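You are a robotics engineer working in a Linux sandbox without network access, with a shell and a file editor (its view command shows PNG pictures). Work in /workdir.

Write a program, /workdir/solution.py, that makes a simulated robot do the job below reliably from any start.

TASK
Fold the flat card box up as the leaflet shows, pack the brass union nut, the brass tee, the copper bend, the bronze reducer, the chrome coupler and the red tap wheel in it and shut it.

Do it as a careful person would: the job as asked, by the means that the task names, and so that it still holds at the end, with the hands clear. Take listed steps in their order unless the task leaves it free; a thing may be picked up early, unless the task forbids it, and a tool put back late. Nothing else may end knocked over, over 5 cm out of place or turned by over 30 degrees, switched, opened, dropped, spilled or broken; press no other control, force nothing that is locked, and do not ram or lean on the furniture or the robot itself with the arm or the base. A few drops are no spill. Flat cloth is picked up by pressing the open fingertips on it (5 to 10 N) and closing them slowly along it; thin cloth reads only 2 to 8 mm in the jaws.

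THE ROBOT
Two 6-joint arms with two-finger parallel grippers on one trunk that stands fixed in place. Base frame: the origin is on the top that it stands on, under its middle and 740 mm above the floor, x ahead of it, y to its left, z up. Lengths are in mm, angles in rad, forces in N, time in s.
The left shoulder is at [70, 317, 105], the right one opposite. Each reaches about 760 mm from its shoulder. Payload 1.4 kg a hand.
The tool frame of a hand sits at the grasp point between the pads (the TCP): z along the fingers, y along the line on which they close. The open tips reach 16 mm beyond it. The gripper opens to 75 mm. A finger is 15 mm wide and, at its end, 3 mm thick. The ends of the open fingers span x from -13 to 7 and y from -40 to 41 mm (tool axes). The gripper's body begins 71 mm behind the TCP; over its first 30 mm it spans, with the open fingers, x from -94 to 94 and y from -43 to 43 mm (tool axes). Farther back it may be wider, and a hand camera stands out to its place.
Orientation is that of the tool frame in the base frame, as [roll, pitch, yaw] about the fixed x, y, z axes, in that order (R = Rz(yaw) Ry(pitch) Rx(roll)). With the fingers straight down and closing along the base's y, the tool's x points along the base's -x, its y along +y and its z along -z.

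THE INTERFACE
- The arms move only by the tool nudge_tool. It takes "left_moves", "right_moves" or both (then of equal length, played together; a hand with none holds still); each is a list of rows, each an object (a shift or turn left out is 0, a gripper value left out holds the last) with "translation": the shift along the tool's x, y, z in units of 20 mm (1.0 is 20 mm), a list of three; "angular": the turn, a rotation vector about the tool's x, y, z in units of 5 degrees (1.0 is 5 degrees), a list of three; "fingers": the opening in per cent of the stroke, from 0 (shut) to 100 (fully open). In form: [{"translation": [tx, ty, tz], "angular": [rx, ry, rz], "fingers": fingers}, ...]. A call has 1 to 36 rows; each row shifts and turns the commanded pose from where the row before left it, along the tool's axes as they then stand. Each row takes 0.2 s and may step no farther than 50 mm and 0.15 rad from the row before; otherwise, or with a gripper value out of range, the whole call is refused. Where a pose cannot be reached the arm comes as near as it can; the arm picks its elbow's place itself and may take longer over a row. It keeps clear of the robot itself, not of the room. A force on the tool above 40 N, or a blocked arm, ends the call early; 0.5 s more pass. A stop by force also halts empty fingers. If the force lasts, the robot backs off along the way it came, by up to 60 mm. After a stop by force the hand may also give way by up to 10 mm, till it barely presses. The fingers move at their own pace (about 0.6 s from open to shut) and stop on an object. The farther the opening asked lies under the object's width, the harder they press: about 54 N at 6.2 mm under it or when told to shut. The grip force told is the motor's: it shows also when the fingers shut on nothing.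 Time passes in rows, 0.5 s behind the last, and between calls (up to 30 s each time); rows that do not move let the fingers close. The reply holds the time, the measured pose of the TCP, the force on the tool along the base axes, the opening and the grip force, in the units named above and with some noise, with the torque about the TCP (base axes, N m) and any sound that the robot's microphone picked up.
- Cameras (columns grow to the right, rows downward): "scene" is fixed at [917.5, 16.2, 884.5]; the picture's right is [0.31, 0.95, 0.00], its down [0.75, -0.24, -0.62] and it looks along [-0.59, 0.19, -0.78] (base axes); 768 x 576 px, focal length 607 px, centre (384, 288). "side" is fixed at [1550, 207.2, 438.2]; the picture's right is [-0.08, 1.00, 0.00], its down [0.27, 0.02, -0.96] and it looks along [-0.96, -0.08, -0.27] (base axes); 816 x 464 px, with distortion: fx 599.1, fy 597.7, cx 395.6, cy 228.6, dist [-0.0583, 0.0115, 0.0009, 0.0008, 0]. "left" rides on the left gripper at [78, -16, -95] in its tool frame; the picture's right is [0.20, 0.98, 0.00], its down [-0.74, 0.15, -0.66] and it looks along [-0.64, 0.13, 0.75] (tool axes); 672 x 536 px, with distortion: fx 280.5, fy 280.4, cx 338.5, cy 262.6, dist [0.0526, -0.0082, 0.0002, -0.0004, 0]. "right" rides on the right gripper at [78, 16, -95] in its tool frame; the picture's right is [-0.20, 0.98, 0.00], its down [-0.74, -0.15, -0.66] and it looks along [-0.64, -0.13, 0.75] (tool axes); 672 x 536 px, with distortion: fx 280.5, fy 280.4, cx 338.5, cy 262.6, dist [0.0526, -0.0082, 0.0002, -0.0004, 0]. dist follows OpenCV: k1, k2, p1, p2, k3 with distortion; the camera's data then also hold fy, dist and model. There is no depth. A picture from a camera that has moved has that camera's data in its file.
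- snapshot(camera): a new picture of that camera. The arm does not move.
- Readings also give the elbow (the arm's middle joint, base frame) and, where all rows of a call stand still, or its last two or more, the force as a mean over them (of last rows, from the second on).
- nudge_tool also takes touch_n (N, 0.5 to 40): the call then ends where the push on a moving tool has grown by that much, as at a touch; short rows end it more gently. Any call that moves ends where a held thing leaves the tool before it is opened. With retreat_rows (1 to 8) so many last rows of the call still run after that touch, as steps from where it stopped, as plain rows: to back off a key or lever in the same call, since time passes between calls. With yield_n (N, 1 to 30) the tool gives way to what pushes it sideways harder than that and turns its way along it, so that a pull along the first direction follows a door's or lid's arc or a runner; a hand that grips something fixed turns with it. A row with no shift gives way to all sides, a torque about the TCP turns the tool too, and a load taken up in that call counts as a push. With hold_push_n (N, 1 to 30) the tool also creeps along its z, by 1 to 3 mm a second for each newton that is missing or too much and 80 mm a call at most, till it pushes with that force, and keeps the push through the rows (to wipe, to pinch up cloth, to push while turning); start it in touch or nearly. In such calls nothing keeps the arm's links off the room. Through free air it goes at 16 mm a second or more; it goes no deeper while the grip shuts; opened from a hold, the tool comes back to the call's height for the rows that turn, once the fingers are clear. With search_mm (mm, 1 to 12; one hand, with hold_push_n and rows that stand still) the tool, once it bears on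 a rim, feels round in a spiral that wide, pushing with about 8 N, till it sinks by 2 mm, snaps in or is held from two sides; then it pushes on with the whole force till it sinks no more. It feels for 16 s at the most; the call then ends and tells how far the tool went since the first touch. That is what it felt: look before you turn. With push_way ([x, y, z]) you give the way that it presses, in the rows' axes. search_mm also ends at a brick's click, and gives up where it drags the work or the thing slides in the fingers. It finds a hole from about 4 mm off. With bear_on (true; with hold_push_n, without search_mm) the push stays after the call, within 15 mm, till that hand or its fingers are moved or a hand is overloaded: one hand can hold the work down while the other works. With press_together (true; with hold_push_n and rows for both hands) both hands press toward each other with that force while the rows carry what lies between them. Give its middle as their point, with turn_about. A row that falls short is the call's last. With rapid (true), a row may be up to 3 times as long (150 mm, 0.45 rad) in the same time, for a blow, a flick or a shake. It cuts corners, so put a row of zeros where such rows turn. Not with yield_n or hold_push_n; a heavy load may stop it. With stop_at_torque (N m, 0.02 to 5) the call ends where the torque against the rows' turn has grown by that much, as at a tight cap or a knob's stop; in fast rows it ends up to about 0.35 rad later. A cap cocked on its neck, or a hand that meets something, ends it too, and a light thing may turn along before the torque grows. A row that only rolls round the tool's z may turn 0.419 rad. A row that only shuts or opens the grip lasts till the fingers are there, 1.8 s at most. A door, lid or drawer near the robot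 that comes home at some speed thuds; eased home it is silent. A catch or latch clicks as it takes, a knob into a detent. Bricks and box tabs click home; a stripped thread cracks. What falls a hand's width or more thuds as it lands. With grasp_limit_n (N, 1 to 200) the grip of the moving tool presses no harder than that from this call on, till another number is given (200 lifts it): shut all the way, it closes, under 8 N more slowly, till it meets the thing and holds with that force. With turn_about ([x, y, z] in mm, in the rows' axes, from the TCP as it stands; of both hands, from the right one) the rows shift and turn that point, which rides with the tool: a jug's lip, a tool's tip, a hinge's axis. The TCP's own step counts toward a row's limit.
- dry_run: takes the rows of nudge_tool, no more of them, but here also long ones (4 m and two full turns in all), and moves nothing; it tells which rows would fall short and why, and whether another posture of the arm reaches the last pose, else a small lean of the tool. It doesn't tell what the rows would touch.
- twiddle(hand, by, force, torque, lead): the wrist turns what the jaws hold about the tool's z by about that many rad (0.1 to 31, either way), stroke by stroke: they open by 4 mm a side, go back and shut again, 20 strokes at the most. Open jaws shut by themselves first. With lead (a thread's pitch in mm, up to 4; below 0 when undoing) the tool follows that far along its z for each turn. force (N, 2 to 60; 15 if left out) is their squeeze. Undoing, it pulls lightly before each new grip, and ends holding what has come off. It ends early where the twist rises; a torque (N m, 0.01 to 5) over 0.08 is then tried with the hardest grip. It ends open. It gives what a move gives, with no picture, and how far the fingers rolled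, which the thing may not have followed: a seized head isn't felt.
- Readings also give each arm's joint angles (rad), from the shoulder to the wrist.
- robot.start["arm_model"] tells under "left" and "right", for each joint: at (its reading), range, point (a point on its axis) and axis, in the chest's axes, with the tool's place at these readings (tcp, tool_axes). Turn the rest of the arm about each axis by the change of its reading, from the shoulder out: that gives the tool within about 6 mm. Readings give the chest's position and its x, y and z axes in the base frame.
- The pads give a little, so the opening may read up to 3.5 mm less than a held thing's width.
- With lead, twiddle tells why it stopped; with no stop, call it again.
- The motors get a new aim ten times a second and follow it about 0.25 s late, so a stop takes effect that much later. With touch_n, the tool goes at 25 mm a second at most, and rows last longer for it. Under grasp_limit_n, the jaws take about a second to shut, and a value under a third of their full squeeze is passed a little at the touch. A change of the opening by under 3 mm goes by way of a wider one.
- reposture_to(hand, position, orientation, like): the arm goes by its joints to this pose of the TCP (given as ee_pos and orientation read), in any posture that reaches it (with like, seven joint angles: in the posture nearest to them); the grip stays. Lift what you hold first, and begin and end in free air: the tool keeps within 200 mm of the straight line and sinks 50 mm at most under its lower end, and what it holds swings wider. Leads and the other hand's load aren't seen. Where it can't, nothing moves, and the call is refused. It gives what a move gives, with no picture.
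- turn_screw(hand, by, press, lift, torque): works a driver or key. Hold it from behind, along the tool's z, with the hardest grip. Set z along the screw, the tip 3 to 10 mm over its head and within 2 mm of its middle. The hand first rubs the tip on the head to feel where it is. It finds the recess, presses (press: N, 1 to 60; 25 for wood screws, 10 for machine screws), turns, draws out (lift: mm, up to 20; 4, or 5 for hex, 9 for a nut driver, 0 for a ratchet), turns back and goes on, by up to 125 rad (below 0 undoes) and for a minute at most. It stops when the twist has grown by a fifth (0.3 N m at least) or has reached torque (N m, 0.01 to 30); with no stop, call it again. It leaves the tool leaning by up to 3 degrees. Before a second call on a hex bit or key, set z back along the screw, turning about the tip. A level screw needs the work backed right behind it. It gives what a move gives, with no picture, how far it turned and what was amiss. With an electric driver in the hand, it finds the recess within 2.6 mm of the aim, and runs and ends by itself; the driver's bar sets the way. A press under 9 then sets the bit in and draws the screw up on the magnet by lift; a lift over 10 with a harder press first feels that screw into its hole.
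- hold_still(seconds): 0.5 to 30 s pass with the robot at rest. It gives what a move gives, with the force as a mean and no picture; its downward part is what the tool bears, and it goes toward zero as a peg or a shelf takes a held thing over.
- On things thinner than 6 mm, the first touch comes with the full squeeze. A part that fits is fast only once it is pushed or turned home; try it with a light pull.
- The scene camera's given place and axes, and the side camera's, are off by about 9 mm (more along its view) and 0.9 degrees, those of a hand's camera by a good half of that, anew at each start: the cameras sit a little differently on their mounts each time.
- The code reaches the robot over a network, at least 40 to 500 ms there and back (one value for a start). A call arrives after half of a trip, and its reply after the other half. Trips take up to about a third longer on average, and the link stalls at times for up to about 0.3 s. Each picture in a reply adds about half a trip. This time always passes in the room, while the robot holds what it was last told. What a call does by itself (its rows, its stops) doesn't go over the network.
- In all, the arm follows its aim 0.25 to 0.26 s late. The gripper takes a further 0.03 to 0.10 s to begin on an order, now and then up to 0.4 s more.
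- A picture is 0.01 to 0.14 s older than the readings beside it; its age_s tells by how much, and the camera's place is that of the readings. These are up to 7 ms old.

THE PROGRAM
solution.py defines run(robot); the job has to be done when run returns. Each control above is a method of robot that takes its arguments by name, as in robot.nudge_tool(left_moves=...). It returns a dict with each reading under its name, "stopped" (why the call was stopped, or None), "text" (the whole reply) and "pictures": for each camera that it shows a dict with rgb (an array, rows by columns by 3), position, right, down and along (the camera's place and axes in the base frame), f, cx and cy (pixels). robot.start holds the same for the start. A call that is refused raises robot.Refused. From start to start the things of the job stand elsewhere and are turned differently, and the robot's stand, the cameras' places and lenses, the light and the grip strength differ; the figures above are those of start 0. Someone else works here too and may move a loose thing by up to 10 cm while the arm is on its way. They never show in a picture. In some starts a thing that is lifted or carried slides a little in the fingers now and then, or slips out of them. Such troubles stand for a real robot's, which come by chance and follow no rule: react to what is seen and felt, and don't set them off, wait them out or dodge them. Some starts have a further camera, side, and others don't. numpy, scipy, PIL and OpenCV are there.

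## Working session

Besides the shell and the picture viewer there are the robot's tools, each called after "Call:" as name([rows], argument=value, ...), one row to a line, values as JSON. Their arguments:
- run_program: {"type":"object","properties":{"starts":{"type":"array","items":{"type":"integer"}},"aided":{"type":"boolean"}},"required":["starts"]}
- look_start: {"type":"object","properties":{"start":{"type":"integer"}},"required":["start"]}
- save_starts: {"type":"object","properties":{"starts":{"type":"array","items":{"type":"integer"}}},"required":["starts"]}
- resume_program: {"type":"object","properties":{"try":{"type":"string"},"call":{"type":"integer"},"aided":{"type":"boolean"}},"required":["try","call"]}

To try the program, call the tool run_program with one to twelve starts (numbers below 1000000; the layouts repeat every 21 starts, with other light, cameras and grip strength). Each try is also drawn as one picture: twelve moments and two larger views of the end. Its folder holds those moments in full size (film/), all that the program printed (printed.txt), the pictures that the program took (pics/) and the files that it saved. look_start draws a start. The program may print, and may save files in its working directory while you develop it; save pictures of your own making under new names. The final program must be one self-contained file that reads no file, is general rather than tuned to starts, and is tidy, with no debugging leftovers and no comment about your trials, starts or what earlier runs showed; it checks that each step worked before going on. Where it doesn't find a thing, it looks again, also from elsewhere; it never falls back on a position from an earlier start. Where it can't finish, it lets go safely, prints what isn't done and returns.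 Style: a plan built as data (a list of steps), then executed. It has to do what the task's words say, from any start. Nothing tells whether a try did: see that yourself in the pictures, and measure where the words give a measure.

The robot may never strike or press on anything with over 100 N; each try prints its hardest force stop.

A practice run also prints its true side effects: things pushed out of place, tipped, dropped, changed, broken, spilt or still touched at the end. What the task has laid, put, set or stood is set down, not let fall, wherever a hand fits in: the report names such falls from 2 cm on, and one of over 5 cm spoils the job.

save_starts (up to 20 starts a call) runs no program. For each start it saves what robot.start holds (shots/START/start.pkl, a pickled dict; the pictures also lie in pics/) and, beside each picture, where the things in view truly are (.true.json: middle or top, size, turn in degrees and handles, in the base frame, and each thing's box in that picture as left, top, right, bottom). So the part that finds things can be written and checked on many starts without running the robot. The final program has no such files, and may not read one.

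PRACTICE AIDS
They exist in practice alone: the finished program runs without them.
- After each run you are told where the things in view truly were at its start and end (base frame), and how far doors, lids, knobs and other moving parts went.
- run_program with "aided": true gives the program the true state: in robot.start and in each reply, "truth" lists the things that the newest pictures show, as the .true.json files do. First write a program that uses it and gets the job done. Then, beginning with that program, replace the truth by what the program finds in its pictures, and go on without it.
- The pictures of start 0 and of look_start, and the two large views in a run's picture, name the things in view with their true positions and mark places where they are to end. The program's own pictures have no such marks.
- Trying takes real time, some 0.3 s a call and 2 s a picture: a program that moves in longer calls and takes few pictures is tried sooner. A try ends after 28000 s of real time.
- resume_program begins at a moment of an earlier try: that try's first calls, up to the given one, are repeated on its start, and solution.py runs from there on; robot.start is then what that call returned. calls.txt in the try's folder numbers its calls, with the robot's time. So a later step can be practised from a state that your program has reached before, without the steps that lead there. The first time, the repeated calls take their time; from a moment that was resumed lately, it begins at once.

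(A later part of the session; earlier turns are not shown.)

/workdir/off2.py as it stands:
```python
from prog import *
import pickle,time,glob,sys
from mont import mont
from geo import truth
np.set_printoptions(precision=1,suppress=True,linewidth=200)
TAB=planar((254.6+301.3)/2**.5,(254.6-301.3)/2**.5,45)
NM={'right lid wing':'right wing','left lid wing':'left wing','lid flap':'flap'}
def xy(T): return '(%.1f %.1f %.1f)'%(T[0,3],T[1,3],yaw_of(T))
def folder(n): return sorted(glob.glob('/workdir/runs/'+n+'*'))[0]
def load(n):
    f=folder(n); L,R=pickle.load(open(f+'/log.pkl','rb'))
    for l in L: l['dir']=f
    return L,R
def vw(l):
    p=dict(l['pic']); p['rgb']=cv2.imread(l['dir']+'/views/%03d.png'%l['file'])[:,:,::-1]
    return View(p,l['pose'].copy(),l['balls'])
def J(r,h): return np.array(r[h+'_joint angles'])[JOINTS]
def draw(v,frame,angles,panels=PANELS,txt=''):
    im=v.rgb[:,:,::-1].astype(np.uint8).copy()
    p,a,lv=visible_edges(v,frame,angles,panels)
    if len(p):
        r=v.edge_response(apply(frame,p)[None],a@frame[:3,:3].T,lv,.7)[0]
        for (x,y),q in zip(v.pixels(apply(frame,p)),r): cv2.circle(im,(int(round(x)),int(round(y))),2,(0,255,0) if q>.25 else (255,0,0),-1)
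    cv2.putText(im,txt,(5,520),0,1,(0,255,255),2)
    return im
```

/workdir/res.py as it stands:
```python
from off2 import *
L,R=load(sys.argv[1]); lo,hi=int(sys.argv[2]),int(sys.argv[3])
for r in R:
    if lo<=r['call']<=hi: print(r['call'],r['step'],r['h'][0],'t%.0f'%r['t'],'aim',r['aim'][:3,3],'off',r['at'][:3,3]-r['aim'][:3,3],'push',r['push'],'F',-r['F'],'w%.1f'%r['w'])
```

Call:
resume_program(try="048_start12", call=133, aided=true)

```text
start 12: the program ran to its end; ended at 587 s after 180 calls; force stops 0; side effects: carton front is still touched; carton inner is still touched; carton leaflet is still touched; picture: runs/049_start12/film.png
truly, at the start (base frame, mm): flat card box middle [245.0, 79.0, 2.0], turned 12.0 degrees; brass union nut middle [471.0, 332.0, 12.0], turned -20.0 degrees; flat card box inside top [245.0, 81.0, 3.0], turned 12.0 degrees; brass tee middle [529.0, 310.0, 14.0], turned -20.0 degrees; copper bend middle [596.0, 287.0, 13.0], turned -20.0 degrees; bronze reducer middle [495.0, 398.0, 14.0], turned -20.0 degrees; chrome coupler middle [554.0, 377.0, 14.0], turned -20.0 degrees; red tap wheel middle [612.0, 356.0, 13.0], turned -20.0 degrees; pink t-shirt middle [312.0, 496.0, 31.0], its own corners (two of the hem, then the upper outer ends) [[379.0, 426.0, 2.0], [313.0, 468.0, 1.0], [385.0, 569.0, 1.0], [317.0, 393.0, 3.0]], the middle of its top edge [300.0, 590.0, 2.0], 18% lying open; flat card box inner wall middle [276.0, -61.0, 2.0], turned to 0.0 degrees (shut 90.0, open 0.0); flat card box wall top middle [271.0, -36.0, 2.0], turned to -0.0 degrees (shut 90.0, open 0.0); flat card box lid flap middle [190.0, 333.0, 2.0], turned to 0.0 degrees (shut 90.0, open 0.0); flat card box right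 front ear middle [382.0, 12.0, 2.0], turned to -0.0 degrees (shut 90.0, open 0.0); flat card box front wall middle [265.0, -11.0, 2.0], turned to -0.0 degrees (shut 90.0, open 0.0); flat card box left front ear middle [149.0, -39.0, 2.0], turned to -0.0 degrees (shut 90.0, open 0.0); flat card box right lid wing middle [313.0, 279.0, 2.0], turned to 0.0 degrees (shut 90.0, open 0.0)
truly, at the end (base frame, mm): flat card box middle [297.0, -38.0, 2.0], turned 31.0 degrees; brass union nut middle [471.0, 332.0, 12.0], turned -20.0 degrees; flat card box inside top [296.0, -37.0, 3.0], turned 31.0 degrees; brass tee middle [529.0, 310.0, 14.0], turned -20.0 degrees; copper bend middle [596.0, 287.0, 13.0], turned -20.0 degrees; bronze reducer middle [495.0, 398.0, 14.0], turned -20.0 degrees; chrome coupler middle [554.0, 377.0, 14.0], turned -20.0 degrees; red tap wheel middle [612.0, 356.0, 13.0], turned -20.0 degrees; flat card box front wall middle [333.0, -97.0, 24.0], turned to 90.0 degrees (shut 90.0, open 0.0); flat card box inner wall middle [330.0, -92.0, 27.0], turned to 109.4 degrees (shut 90.0, open 0.0); flat card box wall top middle [331.0, -94.0, 48.0], turned to 70.8 degrees (shut 90.0, open 0.0); flat card box left front ear middle [273.0, -130.0, 25.0], turned to 89.6 degrees (shut 90.0, open 0.0); flat card box right front ear middle [390.0, -59.0, 25.0], turned to 89.6 degrees (shut 90.0, open 0.0); flat card box lid flap middle [172.0, 168.0, 85.0], turned to 0.1 degrees (shut 90.0, open 0.0); flat card box left side middle [214.0, -89.0, 24.0], turned to 88.3 degrees (shut 90.0, open 0.0); flat card box right side middle [380.0, 12.0, 24.0], turned to 88.3 degrees (shut 90.0, open 0.0)
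truly, parts that move: flat card box inner wall turns from 90 (shut) to 0 (open) degrees: 0 at the start, 0 to 110.8 on the way, 109.4 at the end; flat card box wall top turns from 90 (shut) to 0 (open) degrees: -0 at the start, -0 to 97.5 on the way, 70.8 at the end; flat card box lid flap turns from 90 (shut) to 0 (open) degrees: 0 at the start, 0 to 0.1 on the way, 0.1 at the end; flat card box right front ear turns from 90 (shut) to 0 (open) degrees: -0 at the start, -2.5 to 152.1 on the way, 89.6 at the end; flat card box front wall turns from 90 (shut) to 0 (open) degrees: -0 at the start, -0.4 to 91.2 on the way, 90 at the end; flat card box left front ear turns from 90 (shut) to 0 (open) degrees: -0 at the start, -7.8 to 147.5 on the way, 89.6 at the end; flat card box right lid wing turns from 90 (shut) to 0 (open) degrees: 0 at the start, 0 to 137.6 on the way, 78.2 at the end; flat card box left side turns from 90 (shut) to 0 (open) degrees: -0 at the start, -0 to 138.2 on the way, 88.3 at the end
True iw 100/108.5 wt 84/70.5 fw 90/89.8
STEP 14 raise the back wall and the lid call 267 t 488 real 296
   view 11 l true (-92.0 19.9 -0.0) wt=
   view 12 r true (-92.0 19.9 -0.0) wt=
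     find_box (-77.4 24.3 -1.9) q0.18 0.2s
     find_box (-91.9 22.5 -0.3) q0.24 0.5s
   view 13 l true (-68.6 71.5 -0.0) fw=
   view 14 r true (-68.6 71.5 -0.0) fw=
     find_box (-60.0 74.6 -1.1) q0.20 0.1s
     find_box (-67.4 74.7 0.1) q0.28 1.0s
   view 15 l true (-77.8 66.5 -1.0) fw=
     find_box (-74.9 79.8 -2.2) q0.26 0.1s
     find_box (-74.9 79.5 -2.0) q0.26 0.3s
     find_angle back wall 42 q0.28 0.2s
  CHECK True bw 42/None
STEP 15 fold in the right wing call 285 t 524 real 352
   view 16 l true (-67.2 71.5 -1.0) fw=
   view 17 r true (-67.2 71.5 -1.0) fw=
     find_box (-64.2 77.3 -2.4) q0.20 0.1s
     find_box (-74.0 76.5 -0.5) q0.22 0.5s
   view 18 l true (-65.1 73.6 -2.0) fw=
     find_box (-57.8 87.0 -1.5) q0.22 0.1s
     find_box (-60.6 87.1 3.3) q0.24 0.4s
     find_angle back wall 34 q0.30 0.3s
     find_angle right wing 88 q0.31 0.1s
  CHECK True bw 34/None rw 88/78.2
STEP 16 fold in the left wing call 297 t 548 real 396
   view 19 l true (-64.4 51.7 -41.0) fw
   view 20 r true (-64.4 51.7 -41.0) fw
     find_box (-55.9 58.6 -38.9) q0.21 0.1s
     find_box (-55.9 58.8 -38.9) q0.20 0.7s
   view 21 l true (-65.8 51.7 -40.0) fw
     find_box (-60.1 61.3 -41.4) q0.29 0.0s
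     find_box (-60.2 61.3 -41.4) q0.29 0.3s
     find_angle back wall 28 q0.51 0.2s
     find_angle left wing 72 q0.55 0.1s
  CHECK True bw 28/None lw 72/79.7
STEP 17 fold in the flap call 309 t 576 real 444
   view 22 l true (-71.5 64.4 -14.0) fw
   view 23 r true (-71.5 64.4 -14.0) fw
     find_box (-74.6 73.5 -13.5) q0.20 0.1s
     find_box (-71.7 73.4 -13.2) q0.21 0.5s
  !! 313 the left forearm leant on something, up to 46 N / stopped in row 22 (left hand): the arm was blocked (forearm on something outside); the commanded pose is now the measured one
Traceback (most recent call last):
  File "/workdir/prog.py", line 773, in travel
    self.play({hand: [(q, NO_PUSH) for q in best[1][1:]]}, {hand: width})
    ~~~~~~~~~^^^^^^^^^^^^^^^^^^^^^^^^^^^^^^^^^^^^^^^^^^^^^^^^^^^^^^^^^^^^
  File "/workdir/dev.py", line 36, in play
    try: _play(rig,paths,widths)
         ~~~~~^^^^^^^^^^^^^^^^^^
  File "/workdir/prog.py", line 696, in play
    raise Failed(stop)
prog.Failed: stopped in row 22 (left hand): the arm was blocked (forearm on something outside); the commanded pose is now the measured one
```

```bash
cd /workdir; head -75 runs/049_start12/printed.txt | cut -c1-170; python3 res.py 049 225 313 | cut -c1-140
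```

```text
STEP 5 fold in the right back ear call 133 t 237 real 0
   view 0 l true (-54.5 29.1 -1.0) ls=
     find_box (-51.1 29.8 -0.9) q0.49 0.1s
     find_angle right side 70 q0.45 0.2s
     find_angle right back ear 98 q0.37 0.1s
  CHECK True rs 70/68.1 rbe 98/98.8
STEP 6 fold in the right front ear call 152 t 269 real 34
   view 1 l true (-53.1 29.1 -1.0) ls=
     find_box (-48.1 30.2 -0.1) q0.48 0.1s
     find_angle right side 80 q0.43 0.2s
     find_angle right front ear 84 q0.43 0.1s
  CHECK True rs 80/75.2 rfe 84/85.5
STEP 7 set the right side upright call 168 t 295 real 62
   view 2 l true (-52.4 29.8 -0.0) ls=
     find_box (-52.1 31.2 -0.4) q0.54 0.1s
     find_angle right side 80 q0.47 0.2s
  CHECK True rs 80/75.2
STEP 8 fold in the left back ear call 172 t 305 real 73
   view 3 l true (-51.7 29.1 -0.0) rbe
   view 4 r true (-51.7 29.1 -0.0) rbe
     find_box (-51.1 30.7 -0.2) q0.49 0.1s
   view 5 r true (-51.7 29.1 -0.0) rbe
     find_box (-52.6 30.2 -0.6) q0.49 0.1s
     find_angle left side 66 q0.51 0.2s
     find_angle left back ear 98 q0.36 0.1s
  CHECK True ls 66/64.4 lbe 98/99.0
STEP 9 fold in the left front ear call 196 t 346 real 119
   view 6 r true (-52.4 29.8 -1.0) rbe
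     find_box (-51.6 30.7 -0.2) q0.50 0.1s
     find_angle left side 72 q0.47 0.2s
     find_angle left front ear 82 q0.50 0.1s
  CHECK True ls 72/69.4 lfe 82/83.0
STEP 10 set the left side upright call 212 t 370 real 146
   view 7 r true (-52.4 29.8 -1.0) rbe
     find_box (-50.1 30.7 -0.2) q0.53 0.1s
     find_angle left side 80 q0.46 0.2s
  CHECK True ls 80/78.2
STEP 11 raise the front wall call 216 t 380 real 157
   view 8 r true (-51.7 29.1 -1.0) rbe
     find_box (-52.1 29.7 -0.1) q0.52 0.0s
     find_angle front wall 48 q0.40 0.2s
  CHECK True fw 48/47.7
STEP 12 fold the wall's top over call 224 t 406 real 183
  !! 231 stopped in row 14 (right hand): the held thing left the tool; the commanded pose is now the measured one
   view 9 r true (-51.7 23.4 -0.0) wt=
     find_box (-51.1 21.7 0.4) q0.20 0.0s
     find_box (-67.6 -3.9 -9.2) q0.06 0.1s
     find_angle front wall 48 q0.39 0.2s
     find_angle wall top 54 q0.45 0.1s
  CHECK True fw 48/44.7 wt 54/53.8
STEP 13 lock the inner wall call 236 t 435 real 221
  !! 264 heard: click, click
   view 10 r true (-70.0 22.0 -4.0) til
     find_box (-56.6 25.2 -0.7) q0.12 0.1s
     find_box (-70.9 23.4 -3.7) q0.26 0.4s
     find_angle inner wall 100 q0.40 0.1s
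     find_angle wall top 84 q0.39 0.1s
     find_angle front wall 90 q0.35 0.2s
  CHECK True iw 100/108.5 wt 84/70.5 fw 90/89.8
STEP 14 raise the back wall and the lid call 267 t 488 real 296
   view 11 l true (-92.0 19.9 -0.0) wt=
   view 12 r true (-92.0 19.9 -0.0) wt=
     find_box (-77.4 24.3 -1.9) q0.18 0.2s
     find_box (-91.9 22.5 -0.3) q0.24 0.5s
   view 13 l true (-68.6 71.5 -0.0) fw=
   view 14 r true (-68.6 71.5 -0.0) fw=
     find_box (-60.0 74.6 -1.1) q0.20 0.1s
     find_box (-67.4 74.7 0.1) q0.28 1.0s
   view 15 l true (-77.8 66.5 -1.0) fw=
     find_box (-74.9 79.8 -2.2) q0.26 0.1s
     find_box (-74.9 79.5 -2.0) q0.26 0.3s
     find_angle back wall 42 q0.28 0.2s
  CHECK True bw 42/None
STEP 15 fold in the right wing call 285 t 524 real 352
   view 16 l true (-67.2 71.5 -1.0) fw=
225 12 l t411 aim [-0. 95.  3.] off [ 1.3 13.2 -4.3] push [  0.   0. -20.] F [  0.   -3.9 -26.2] w0.0
226 12 r t415 aim [ -29.9 -151.4   80.9] off [ 2.  -0.7 -1. ] push [0. 0. 0.] F [ 0.8 -0.6  1.7] w50.0
227 12 r t417 aim [-29.9 -97.9  33.4] off [-0.5 -1.3 -2. ] push [0. 0. 0.] F [-2.6  3.6  0.1] w50.0
228 12 r t418 aim [-29.9 -97.9  33.4] off [-0.1  0.2 -1.7] push [0. 0. 0.] F [-2.   1.7 -0.8] w7.0
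229 12 r t422 aim [ -30.  -106.5   27.1] off [0.5 2.1 2.1] push [ 0.  -3.4 -4.9] F [ 3.1 -2.3 -6.3] w8.0
232 12 r t429 aim [ -30.  -109.5   23.6] off [ 1.  -2.7 -3.5] push [ 0.  -2.6 -5.4] F [ 0.8  0.7 -5. ] w6.0
232 12 l t429 aim [-0. 95.  3.] off [0.8 5.  3.4] push [  0.   0. -20.] F [ 0.5  2.4 -4.6] w0.0
234 12 r t434 aim [ -30.  -101.5   33.7] off [ 0.9 -3.  -0.4] push [0. 0. 0.] F [ 0.7  1.3 -0.2] w6.0
235 12 r t435 aim [-30.  -84.1  89.8] off [ 0.4 -0.1 -2.5] push [0. 0. 0.] F [ 0.6 -0.1  2.1] w41.8
237 13 r t438 aim [ -10.  -150.2  116.7] off [-1.4 -1.3 -4.1] push [0. 0. 0.] F [ 4.9 -3.2  2.2] w43.9
238 13 r t439 aim [ -10.  -150.2   66.7] off [ 1.5 -2.4 -2. ] push [0. 0. 0.] F [ 2.2 -0.2  0.6] w43.9
239 13 r t444 aim [-10.  -59.5  41. ] off [ 1.3  1.2 -2.2] push [ 0.  -1.5 -6. ] F [-2.   1.  -6.5] w44.0
240 13 r t446 aim [-10.  -55.9  30.1] off [ 1.2 -3.8  9.2] push [  0.   -3.6 -10.9] F [  0.4  -0.2 -15.5] w44.0
241 13 r t448 aim [-10. -54.  12.] off [ 2.   0.8 29.2] push [ 0.  0. -8.] F [ -1.2   2.5 -22.3] w34.0
242 13 r t450 aim [-10. -64.  12.] off [ 1.2  0.  30.5] push [ 0.  0. -2.] F [  1.9  -1.7 -16.3] w8.5
244 13 r t453 aim [-10. -59.   6.] off [ 1.3 -7.4 33.6] push [ 0.  0. -8.] F [ -0.2   1.8 -28.4] w23.3
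246 13 r t456 aim [-10. -64.  12.] off [ 1.4  0.  30.1] push [ 0.  0. -2.] F [  3.1  -3.  -14.8] w9.2
248 13 r t459 aim [-10. -59.   6.] off [ 0.9 -6.6 33.1] push [ 0.  0. -8.] F [ -0.2   1.9 -25.4] w24.0
250 13 r t462 aim [-10. -64.  12.] off [ 1.1  0.3 29.7] push [ 0.  0. -2.] F [  0.8  -1.1 -16.1] w10.5
252 13 r t465 aim [-10. -59.   6.] off [ 2.1 -4.2 31. ] push [ 0.  0. -8.] F [ -0.    1.3 -24.6] w23.5
254 13 r t468 aim [-10. -65.   6.] off [0.7 2.3 4.6] push [ 0.  0. -3.] F [ 5.7 -1.1 -5. ] w8.7
256 13 r t470 aim [-10. -65.   6.] off [-0.3  2.7 -3.3] push [ 0.  0. -3.] F [ 1.6 -1.4 -1.3] w21.8
257 13 r t472 aim [-10. -63.  60.] off [-0.6  5.2 -3.4] push [0. 0. 0.] F [ 0.2 -0.2  1.6] w21.8
258 13 r t473 aim [-10. -63.  60.] off [-0.5  5.3 -1.2] push [0. 0. 0.] F [ 0.1 -1.1 -0.4] w8.3
259 13 r t474 aim [-10. -65.  58.] off [-0.5  5.  -2.6] push [0. 0. 0.] F [-2.5 -1.3 -0.1] w8.3
260 13 r t477 aim [-10. -65.  48.] off [ 0.4  1.8 -9. ] push [  0.   0. -20.] F [  1.6  -1.  -17.4] w8.3
262 13 r t481 aim [-10. -65.  62.] off [-0.4  4.7 -5. ] push [0. 0. 0.] F [-0.7 -2.   3.4] w8.2
263 13 r t482 aim [-55. -65.  58.] off [20.2  1.2 -5.6] push [0. 0. 0.] F [-8.1  0.7 -0.7] w8.5
264 13 r t485 aim [-55. -65.  48.] off [21.   1.4 -8.4] push [  0.   0. -20.] F [ -3.6   0.  -18.4] w8.7
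266 13 r t488 aim [-55. -65.  62.] off [19.6  3.8 -5.4] push [0. 0. 0.] F [-0.5 -2.1  1.3] w8.5
268 14 l t492 aim [ 12.3 102.3  72.9] off [-3.6  6.3 -8.8] push [0. 0. 0.] F [ 0.8 -0.1  0.8] w0.0
269 14 l t495 aim [149.9 170.  120. ] off [ 1.   2.9 -8.3] push [0. 0. 0.] F [ 2.6 -1.4  1.5] w70.2
270 14 r t497 aim [-20.  -65.8  67. ] off [ 2.2  3.  -0.3] push [0. 0. 0.] F [2.4 0.3 0.9] w36.2
273 14 r t500 aim [-20.  -65.8  12. ] off [-1.5  3.5 -4.1] push [0. 0. 0.] F [ 0.  -0.3 -1.9] w36.2
274 14 r t501 aim [-20.  -65.8  12. ] off [-2.1  3.7 -4.5] push [0. 0. 0.] F [ 1.2  0.1 -1.4] w8.5
275 14 r t503 aim [ -0.  -16.1  12. ] off [-0.   1.4 -4.4] push [ 0.  0. -5.] F [ 2.4  0.3 -3.5] w8.5
278 14 l t508 aim [112.9 221.7 140. ] off [-1.3  3.  -3.9] push [0. 0. 0.] F [-1.8  0.5 -0.3] w70.2
279 14 r t510 aim [-20.  -69.   12.8] off [-0.5  0.3 -3.6] push [0. 0. 0.] F [ 1.6 -0.4  0.6] w8.5
280 14 l t512 aim [102.7 183.5  70.9] off [-0.6  7.2 -6.3] push [0. 0. 0.] F [-0.9  0.2 -0.9] w70.2
281 14 r t515 aim [-20.  -65.8  12. ] off [-1.2 -3.4 -3.8] push [ 0.  0. -6.] F [ 0.8  3.3 -1.4] w8.5
281 14 l t515 aim [102.7 167.7  74.6] off [ 1.2  4.7 -3.4] push [ 0.  -1.1  2. ] F [-0.9 -3.1 -0. ] w70.4
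282 14 l t519 aim [111.9  32.4 154.4] off [ -0.   -0.7 -11.1] push [ 0.  -2.3 -0.2] F [ 1.5 -3.4  1.4] w70.4
284 14 l t524 aim [121.5 186.1 135.4] off [ 2.8  2.8 -4.8] push [0. 0. 0.] F [1.7 0.9 1.1] w70.2
286 15 r t527 aim [ -0.4 -71.6  12. ] off [ 0.1  0.6 -4.6] push [ 0.  0. -5.] F [ 4.2  0.2 -2.1] w8.5
289 15 l t530 aim [138.  191.8 123.3] off [ 2.6  2.8 -4.8] push [0. 0. 0.] F [ 2.2 -0.7 -0. ] w62.2
290 15 l t532 aim [107.6 168.1  94.7] off [-1.   6.4 -5.5] push [0. 0. 0.] F [-2.3  0.8  0.7] w62.2
291 15 l t533 aim [107.6 168.1  94.7] off [-1.7  2.5 -1.7] push [0. 0. 0.] F [-2.6 -0.4 -1.9] w2.0
292 15 l t540 aim [ 79.5 178.8  82.5] off [-1.5 -0.3 -1.7] push [0. 0. 0.] F [ 1.3  0.2 -2.4] w2.0
294 15 l t545 aim [ 94.5 172.5  91.2] off [ 2.7 -2.1  0.6] push [0. 0. 0.] F [ 1.  -2.1 -0.2] w2.0
295 15 l t547 aim [ 94.5 172.5  91.2] off [ 1.4 -0.3 -2.1] push [0. 0. 0.] F [ 0.3  0.4 -0.8] w26.0
296 15 l t548 aim [100.3 186.9 140.8] off [-0.3  3.3 -2.3] push [0. 0. 0.] F [ 1.8 -1.4  2.1] w26.0
298 16 r t552 aim [-54. -79.  12.] off [-1.3 -0.1 -4.2] push [ 0.  0. -5.] F [-1.8  0.3 -5.5] w8.5
301 16 l t558 aim [-136.4  204.1  110.3] off [-2.4  3.7 -1.4] push [0. 0. 0.] F [ 1.2  1.1 -0.4] w62.1
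302 16 l t560 aim [-107.1  179.    81.8] off [-2.8  5.9 -5.4] push [0. 0. 0.] F [ 1.5  0.9 -1.8] w62.1
303 16 l t561 aim [-107.1  179.    81.8] off [-0.7  4.1 -1.4] push [0. 0. 0.] F [ 0.7  0.2 -2.3] w2.0
304 16 l t568 aim [-79.5 178.8  82.5] off [ 0.9  0.  -2. ] push [0. 0. 0.] F [ 0.4  0.1 -2.2] w2.0
306 16 l t574 aim [-94.7 175.2  88. ] off [-2.  -1.4  1. ] push [0. 0. 0.] F [ 0.2  0.6 -4.7] w1.9
307 16 l t575 aim [-94.7 175.2  88. ] off [-1.1  0.6 -0.1] push [0. 0. 0.] F [-0.4 -0.4 -1. ] w25.8
308 16 l t576 aim [-100.5  191.1  137.2] off [-0.1  2.9 -1.4] push [0. 0. 0.] F [0.8 1.1 1.9] w25.8
310 17 r t580 aim [  9.3 -66.9  12. ] off [ 0.3  1.3 -4.5] push [ 0.  0. -5.] F [ 1.8  1.2 -2.4] w8.5
313 17 l t586 aim [ 25.9 262.5 162.8] off [0. 0. 0.] push [0. 0. 0.] F [-1.7  3.  -1.6] w61.9
```

View /workdir/runs/049_start12/film.png

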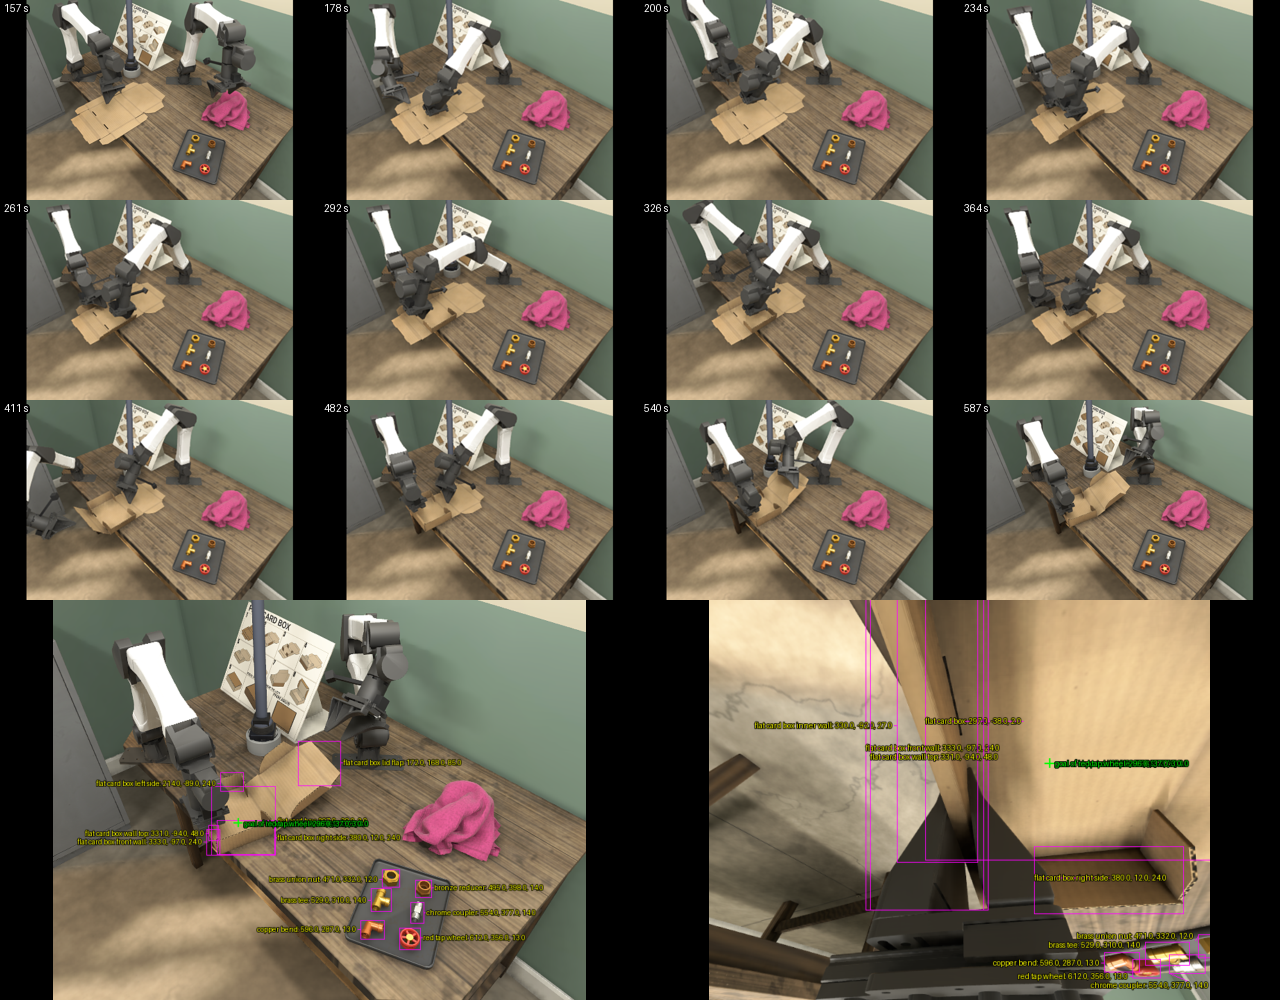

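```bash
cd /workdir; ls; wc -l src/*.py; cat src/a_core.py src/b_box.py
```

```text
__pycache__
boxm.py
build.py
col.py
dev.py
dry.py
e1.py
e2.py
e3.py
ed.py
ex.py
ex_good.py
fit0.py
fit1.py
geo.py
mont.py
mot.py
mot2.py
off.py
off2.py
pics
prog.py
res.py
res_at.py
runs
s1.py
s2.py
s3.py
s4.py
s5.py
s6.py
s7.py
s8.py
shots
show.py
solution.py
src
start0
t.py
t2.py
t3.py
v
  265 src/a_core.py
  117 src/b_box.py
  226 src/c_sight.py
  163 src/e_rig.py
  137 src/f_blank.py
   56 src/g_look.py
  186 src/h_walls.py
  126 src/i_lid.py
   48 src/l_shut.py
   48 src/y_plan.py
 1372 total
"""Fold a flat mailer box, pack six fittings in it and shut it.

Lengths are in mm, forces in N and angles in degrees, except for joint angles.
The pose of a hand is that of the point between the very ends of its fingers.
The box frame lies under the middle of the box's floor: x to its right, y to its lid, z up.
The table frame lies on the table's edge: x along it, y inward.
"""
import math
import re
from collections import namedtuple

import cv2
import numpy as np
from numpy.linalg import inv, norm
from scipy.optimize import least_squares
from scipy.spatial.distance import cdist
from scipy.spatial.transform import Rotation

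HANDS = ("left", "right")
OTHER = {"left": "right", "right": "left"}
UP = np.array([0, 0, 1.0])


class Failed(Exception):
    """A step did not work."""


# ---------------------------------------------------------------- geometry

def sin(degrees):
    return np.sin(np.radians(degrees))


def cos(degrees):
    return np.cos(np.radians(degrees))


def unit(v):
    v = np.asarray(v, float)
    return v / np.maximum(norm(v, axis=-1, keepdims=True), 1e-9)


def compass(way):
    return np.array([cos(way), sin(way), 0.0])


def bearing(v):
    return math.degrees(math.atan2(v[1], v[0]))


def wrap(angle, period=360):
    return (angle + period / 2) % period - period / 2


def rotation(vector):
    return cv2.Rodrigues(np.asarray(vector, float))[0]


def rotation_vector(R):
    w = np.array([R[2, 1] - R[1, 2], R[0, 2] - R[2, 0], R[1, 0] - R[0, 1]]) / 2
    c = (np.trace(R) - 1) / 2
    if norm(w) < 1e-6:
        return w if c > 0 else cv2.Rodrigues(np.ascontiguousarray(R))[0].ravel()
    return unit(w) * math.atan2(norm(w), c)


def turn(axis, degrees):
    return rotation(np.eye(3)["xyz".index(axis)] * math.radians(degrees))


def pose(position=(0, 0, 0), R=np.eye(3)):
    T = np.eye(4)
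    T[:3, :3], T[:3, 3] = R, position
    return T


def shift(x=0, y=0, z=0):
    return pose([x, y, z])


def planar(x, y, yaw):
    return pose([x, y, 0], turn("z", yaw))


def yaw_of(T):
    return bearing(T[:3, 0])


def about(point, R):
    return pose(np.asarray(point) - R @ point, R)


def small_motion(x):
    """The pose for a shift in mm and a rotation vector in degrees."""
    return pose(x[:3], rotation(np.radians(x[3:])))


def apply(T, points):
    return np.asarray(points, float) @ T[:3, :3].T + T[:3, 3]


def blend(A, B, t):
    R = rotation(rotation_vector(B[:3, :3] @ A[:3, :3].T) * t) @ A[:3, :3]
    return pose(A[:3, 3] * (1 - t) + B[:3, 3] * t, R)


def strides(A, B, step, angle):
    """How many strides of that length and that angle (rad) lie between two poses."""
    return max(norm(A[:3, 3] - B[:3, 3]) / step, norm(rotation_vector(A[:3, :3].T @ B[:3, :3])) / angle)


def upright(heading, pitch=0):
    """Fingers down, the camera looking along heading, the tips ahead of the wrist by pitch."""
    return turn("z", heading) @ turn("y", -pitch) @ np.diag([-1.0, 1, -1])


def leaning(heading, way, amount):
    """As upright, but with the fingers pointing toward the compass direction way by amount."""
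    return rotation(math.radians(amount) * compass(way - 90)) @ upright(heading)


def pointing(z, x):
    """The fingers point along z, and the camera's side faces x as nearly as it can."""
    z = unit(z)
    x = unit(x - z * np.dot(x, z))
    return np.c_[x, np.cross(z, x), z]


# ---------------------------------------------------------------- the arms

TIP = shift(z=16)
JOINTS = [0, 1, 3, 4, 5, 6]
STIFFNESS = np.array([80, 80, 80, 10, 10, 10.0])                # N m per rad
STICTION = np.radians([0.36, 0.8, 0.8, 0.5, 0.4, 0.45])         # how far a joint trails its aim
LINK_MASS = np.array([1.4, 1.0, 0.45, 0.4, 0.7])
FINGER_BALLS = np.array([(-2, 2, -3, 7), (-5, 3, -13, 11), (-11, 5, -26, 16), (-20, 7, -44, 25), (-30, 9, -64, 34.0)])
HAND_BALLS = np.array([(x, y, -95, 36.0) for x in (-20, -70) for y in (-20, 20)]
                      + [(-44, 0, -140, 36), (-44, 0, -190, 38)])

# An arm's errors: joint offsets, sag per N m of weight, its foot's shift and tilt, its camera's shift and turn.
ERROR_MEAN = np.r_[np.zeros(6), 0, 0.08, 0.3, 0.45, 0.8, 0.4, np.zeros(11)]
ERROR_SPREAD = np.r_[[2.5] * 6, 0.01, 0.08, 0.2, 0.3, 0.5, 0.5, 8, 8, 4, 0.4, 0.4, 3, 3, 6, [0.5] * 3]


def reading(reply, hand):
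    roll, pitch, yaw = np.degrees(reply[hand + "_orientation"])
    return pose(reply[hand + "_ee_pos"], turn("z", yaw) @ turn("y", pitch) @ turn("x", roll))


def camera_pose(picture):
    u, _, v = np.linalg.svd(np.array([picture["right"], picture["down"], picture["along"]], float).T)
    return pose(picture["position"], u @ v)


class Arm:
    """Kinematics of one arm, its measured errors, and what its soft joints were last told."""

    def __init__(self, name, start):
        model, chest = start["arm_model"][name], np.array(start["chest position"])
        self.name = name
        self.zero = np.array(model["at"])[JOINTS]
        self.axes = unit(np.array(model["axis"])[JOINTS])
        self.points = np.array(model["point"])[JOINTS] + chest
        self.limits = np.array(model["range"])[JOINTS]
        u, _, v = np.linalg.svd(np.array(model["tool_axes"]).T)
        self.tool = pose(np.array(model["tcp"]) + chest, u @ v)
        self.mount = inv(reading(start, name) @ TIP) @ camera_pose(start["pictures"][name])
        self.foot = self.points[0] * [1, 1, 0]
        self.errors = ERROR_MEAN.copy()
        self.told = self.tool.copy()
        self.goal, self.push, self.drag = self.zero.copy(), np.zeros(3), np.zeros(6)

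    def chain(self, q):
        """The TCP as the motors reckon it, and the joints' axes and places."""
        T, axes, points = np.eye(4), np.empty((6, 3)), np.empty((6, 3))
        for i, angle in enumerate(q - self.zero):
            axes[i], points[i] = T[:3, :3] @ self.axes[i], apply(T, self.points[i])
            T = T @ about(self.points[i], rotation(self.axes[i] * angle))
        return T @ self.tool, axes, points

    def weight_torque(self, q):
        T, axes, p = self.chain(q)
        centres = np.vstack([(p[1:4] + p[2:5]) / 2, p[5], apply(T, [-40, 0, -90])])
        borne = LINK_MASS * (np.arange(1, 6) >= np.arange(6)[:, None])
        lever = ((centres - p[:, None]) * borne[..., None]).sum(1)
        return 9.81e-3 * (lever[:, 0] * axes[:, 1] - lever[:, 1] * axes[:, 0])

    def true_chain(self, q, errors=None):
        e = self.errors if errors is None else errors
        T, axes, points = self.chain(q + np.radians(e[:6] + e[6:12] * self.weight_torque(q)))
        return small_motion(np.r_[e[12:17], 0]) @ T @ TIP, axes, points + e[12:15]

    def tip(self, q, errors=None):
        return self.true_chain(q, errors)[0]

    def true_mount(self, errors=None):
        return self.mount @ small_motion((self.errors if errors is None else errors)[17:])

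    def balls(self, q, width):
        """Balls (x, y, z, radius) that cover the arm and its hand; the last one is the camera."""
        T, axes, p = self.true_chain(q)
        finger = FINGER_BALLS + [0, width / 2, 0, 0]
        hand = np.vstack([finger, finger * [1, -1, 1, 1], HAND_BALLS, [*self.mount[:3, 3] - [0, 0, 8], 24]])
        hand[:, :3] = apply(T, hand[:, :3])
        forearm = p[3] + 0.97 * rotation(0.24 * axes[2]) @ (p[2] - p[3])
        motor = axes[4] if self.name == "left" else -axes[4]
        links = np.vstack([np.linspace(p[0], p[1], 2), np.linspace(p[1], p[2], 7),
                           np.linspace(forearm, p[3], 7), np.linspace(p[3], p[4], 2), p[4] + 55 * motor])
        return np.vstack([np.c_[links, np.full(len(links), 38)], hand])

    def ideal_joints(self, T):
        wrist = apply(T, [-44, 0, -182.2]) - self.points[0]
        azimuth = math.atan2(wrist[1], wrist[0])
        R = rotation([0, 0, -azimuth]) @ T[:3, :3]
        pitch, side = math.atan2(R[0, 2], R[2, 2]) % (2 * np.pi), math.asin(np.clip(R[1, 2], -1, 1))
        x = math.hypot(wrist[0], wrist[1]) - 20 - 74 * math.sin(pitch)
        z = wrist[2] - 40.9 - 74 * math.cos(pitch)
        upper, lower = 264, 252.3
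        bend = math.acos(np.clip((x * x + z * z - upper ** 2 - lower ** 2) / (2 * upper * lower), -1, 1))
        shoulder = math.atan2(x, z) - math.atan2(lower * math.sin(bend), upper + lower * math.cos(bend))
        elbow = bend + 0.2402
        R = rotation([side, 0, 0]) @ rotation([0, -pitch, 0]) @ R
        k = 1 if self.name == "right" else -1
        return np.array([k * azimuth, shoulder, elbow, pitch - shoulder - elbow,
                         np.pi / 2 - k * side, k * math.atan2(R[1, 0], R[0, 0])])

    def solve(self, T):
        """Joints for a pose, and by how much they miss it; the hand tilts outward where it must."""
        low, high = self.limits[:, 0] + 0.03, self.limits[:, 1] - 0.03
        across = compass(bearing(T[:3, 3] - self.foot) - 90)
        for tilt in np.arange(0, 45, 0.5):
            aim = pose(T[:3, 3], rotation(across * math.radians(tilt)) @ T[:3, :3])
            q = self.ideal_joints(aim)
            if q[3] > high[3] + 0.15 or q[2] < 0.3:
                continue
            for _ in range(4):
                q = self.ideal_joints(aim @ inv(self.tip(q)) @ self.chain(q)[0] @ TIP)
            if q[3] <= high[3] - 0.02 and q[2] > 0.55:
                break
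        q = np.clip(q, low, high)
        return q, strides(self.tip(q), T, 1, math.radians(1))

    def swing(self, start, end):
        """Even steps from one set of joints to another, each short enough for a row."""
        places = [self.chain(q)[0] for q in np.linspace(start, end, 5)]
        n = math.ceil(4 * max(strides(A, B, 42, 0.13) for A, B in zip(places, places[1:])))
        return list(np.linspace(start, end, max(n, 1) + 1)[1:])

    def force_for(self, q, distance):
        """The push that would shift the free fingertips by that vector."""
        T, axes, points = self.true_chain(q)
        levers = np.cross(axes, T[:3, 3] - points)
        return np.linalg.solve(levers.T @ (levers / STIFFNESS[:, None]) / 1000, distance)

    def row(self, q, push):
        """The row that brings the joints to q while the fingertips push with that force."""
        T, axes, points = self.true_chain(q)
        self.drag = np.clip(self.drag + (q - self.goal) / math.radians(0.15), -1, 1)
        self.goal, self.push = q, push
        torque = np.cross(axes, T[:3, 3] - points) @ push / 1000
        move = inv(self.told) @ self.chain(q + self.drag * STICTION + torque / STIFFNESS)[0]
        move = blend(np.eye(4), move, 1 / max(1, strides(np.eye(4), move, 49, 0.148)))
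        self.told = self.told @ move
        return {"translation": (move[:3, 3] / 20).tolist(),
                "angular": (np.degrees(rotation_vector(move[:3, :3])) / 5).tolist()}
# ---------------------------------------------------------------- the box

CARD = 3.0
Panel = namedtuple("Panel", "parent hinge axis outline")


def mirrored(outline):
    return [(-x, y) for x, y in outline[::-1]]


def whole(right_half):
    return right_half + mirrored(right_half)


def pair(name, parent, hinge, axis, outline):
    """A panel on the right and its mirror image on the left."""
    return {"right " + name: Panel(parent.replace("*", "right"), hinge, axis, outline),
            "left " + name: Panel(parent.replace("*", "left"), (-hinge[0], hinge[1]),
                                  (axis[0], -axis[1]), mirrored(outline))}


PANELS = {
    "floor": Panel(None, None, None, whole([(96.5, -69.2), (96.5, 68.9)])),
    **pair("side", "floor", (96.5, 0), (0, -1), [(96.5, -66.5), (141.6, -66.5), (141.6, 66.5), (96.5, 66.5)]),
    **pair("front ear", "* side", (0, -65.8), (-1, 0),
           [(99.8, -65.8), (99.8, -123.4), (129.5, -123.4), (139.4, -104), (139.4, -65.8)]),
    **pair("back ear", "* side", (0, 65.8), (1, 0),
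           [(100, 65.8), (139.9, 65.8), (139.9, 100), (130, 118.8), (100, 118.8)]),
    "front wall": Panel("floor", (0, -69.2), (-1, 0), whole([(97.5, -114.3), (97.5, -69.2)])),
    "wall top": Panel("front wall", (0, -114.3), (-1, 0), whole([(96.5, -121), (96.5, -114.3)])),
    "inner wall": Panel("wall top", (0, -121), (-1, 0), whole(
        [(36, -162.4), (36, -165.4), (70, -165.4), (70, -162.4), (90.5, -162.4), (93.5, -121)])),
    "back wall": Panel("floor", (0, 68.9), (1, 0), whole([(96.7, 68.9), (96.7, 113.9)])),
    "lid": Panel("back wall", (0, 113.9), (1, 0), whole([(91.8, 113.9), (91.8, 241.9)])),
    **pair("wing", "lid", (91.8, 0), (0, -1),
           [(91.8, 119), (98, 121), (109, 130), (122, 146), (129.5, 161), (129.5, 221), (93.5, 236), (91.8, 236)]),
    "flap": Panel("lid", (0, 241.9), (1, 0), whole([(87, 241.9), (77.5, 280)])),
}
SLOT = [(34.7, -63.9), (34.7, -59.5), (71.5, -59.5), (71.5, -63.9)]


def panel_poses(angles):
    """Where each panel lies in the box frame when the creases are folded by these angles."""
    poses = {}
    for name, panel in PANELS.items():
        poses[name] = np.eye(4)
        if panel.parent:
            R = rotation(math.radians(angles.get(name, 0)) * np.array([*panel.axis, 0.0]))
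            poses[name] = poses[panel.parent] @ about([*panel.hinge, CARD / 2], R)
    return poses


def carried_by(name):
    """A panel and all that hang on it."""
    return [name] + [n for child, p in PANELS.items() if p.parent == name for n in carried_by(child)]


def within(outline, points):
    a = np.array(outline, float)
    b = np.roll(a, -1, 0)
    x, y = points[:, :1], points[:, 1:2]
    spans = (a[:, 1] > y) != (b[:, 1] > y)
    slope = (b[:, 0] - a[:, 0]) / np.where(b[:, 1] == a[:, 1], 1, b[:, 1] - a[:, 1])
    return (spans & (x < a[:, 0] + (y - a[:, 1]) * slope)).sum(1) % 2 == 1


def rim_of(name, spacing=4):
    """Points along a panel's rim, the way along it with the card on the left, and the crease each lies on."""
    points, along = [], []
    for outline in [PANELS[name].outline] + ([SLOT, mirrored(SLOT)] if name == "floor" else []):
        for a, b in zip(np.array(outline), np.roll(outline, -1, 0)):
            n = int(norm(b - a) / spacing + 0.3)
            points += [[*(a + (b - a) * (i + 0.5) / n), CARD / 2] for i in range(n)]
            along += [unit([*(b - a), 0])] * n
    points, along = np.array(points), np.array(along)
    crease = np.full(len(points), "", object)
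    for other, panel in PANELS.items():
        if name == panel.parent or other == PANELS[name].parent:
            crease[within(panel.outline, points + np.cross(along, UP))] = other if name == panel.parent else name
    return points, along, crease


RIMS = {name: rim_of(name) for name in PANELS}


def card_points(angles):
    """Points all over the card, in the box frame."""
    return np.vstack([apply(T, RIMS[name][0][::3] * k + RIMS[name][0].mean(0) * (1 - k))
                      for name, T in panel_poses(angles).items() for k in ((1, 0.7, 0.4) if name == "lid" else (1,))])


def behind_card(points, eye, poses):
    """Which points the panels at these poses hide from the eye."""
    hidden = np.zeros(len(points), bool)
    for name, T in poses.items():
        local = apply(inv(T), np.vstack([eye, points])) - [0, 0, CARD / 2]
        a, b = local[0], local[1:]
        beyond = np.flatnonzero(b[:, 2] * np.sign(a[2]) < -0.5)
        crossing = a + (b[beyond] - a) * (a[2] / (a[2] - b[beyond, 2:]))
        hidden[beyond] |= within(PANELS[name].outline, crossing)
    return hidden


def visible_edges(view, frame, angles, panels=PANELS):
    """Those panels' edges that the view shows: points, ways along them, and which lie level on top."""
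    poses, eye = panel_poses(angles), apply(inv(frame), view.pose[:3, 3])
    found = []
    for name in panels:
        points, along, crease = RIMS[name]
        T = poses[name]
        face = apply(T, points + UP * math.copysign(CARD / 2, apply(inv(T), eye)[2] - CARD / 2))
        keep = np.array([not c or c in panels and abs(angles.get(c, 0)) > 35 for c in crease])
        keep &= ~behind_card(face, eye, {n: P for n, P in poses.items() if n != name})
        found.append((face[keep], along[keep] @ T[:3, :3].T, (crease[keep] == "") & (T[2, 2] > 0.95)))
    points, along, level = (np.concatenate(part) for part in zip(*found))
    keep = view.shows(apply(frame, points))
    return points[keep], along[keep], level[keep]
```

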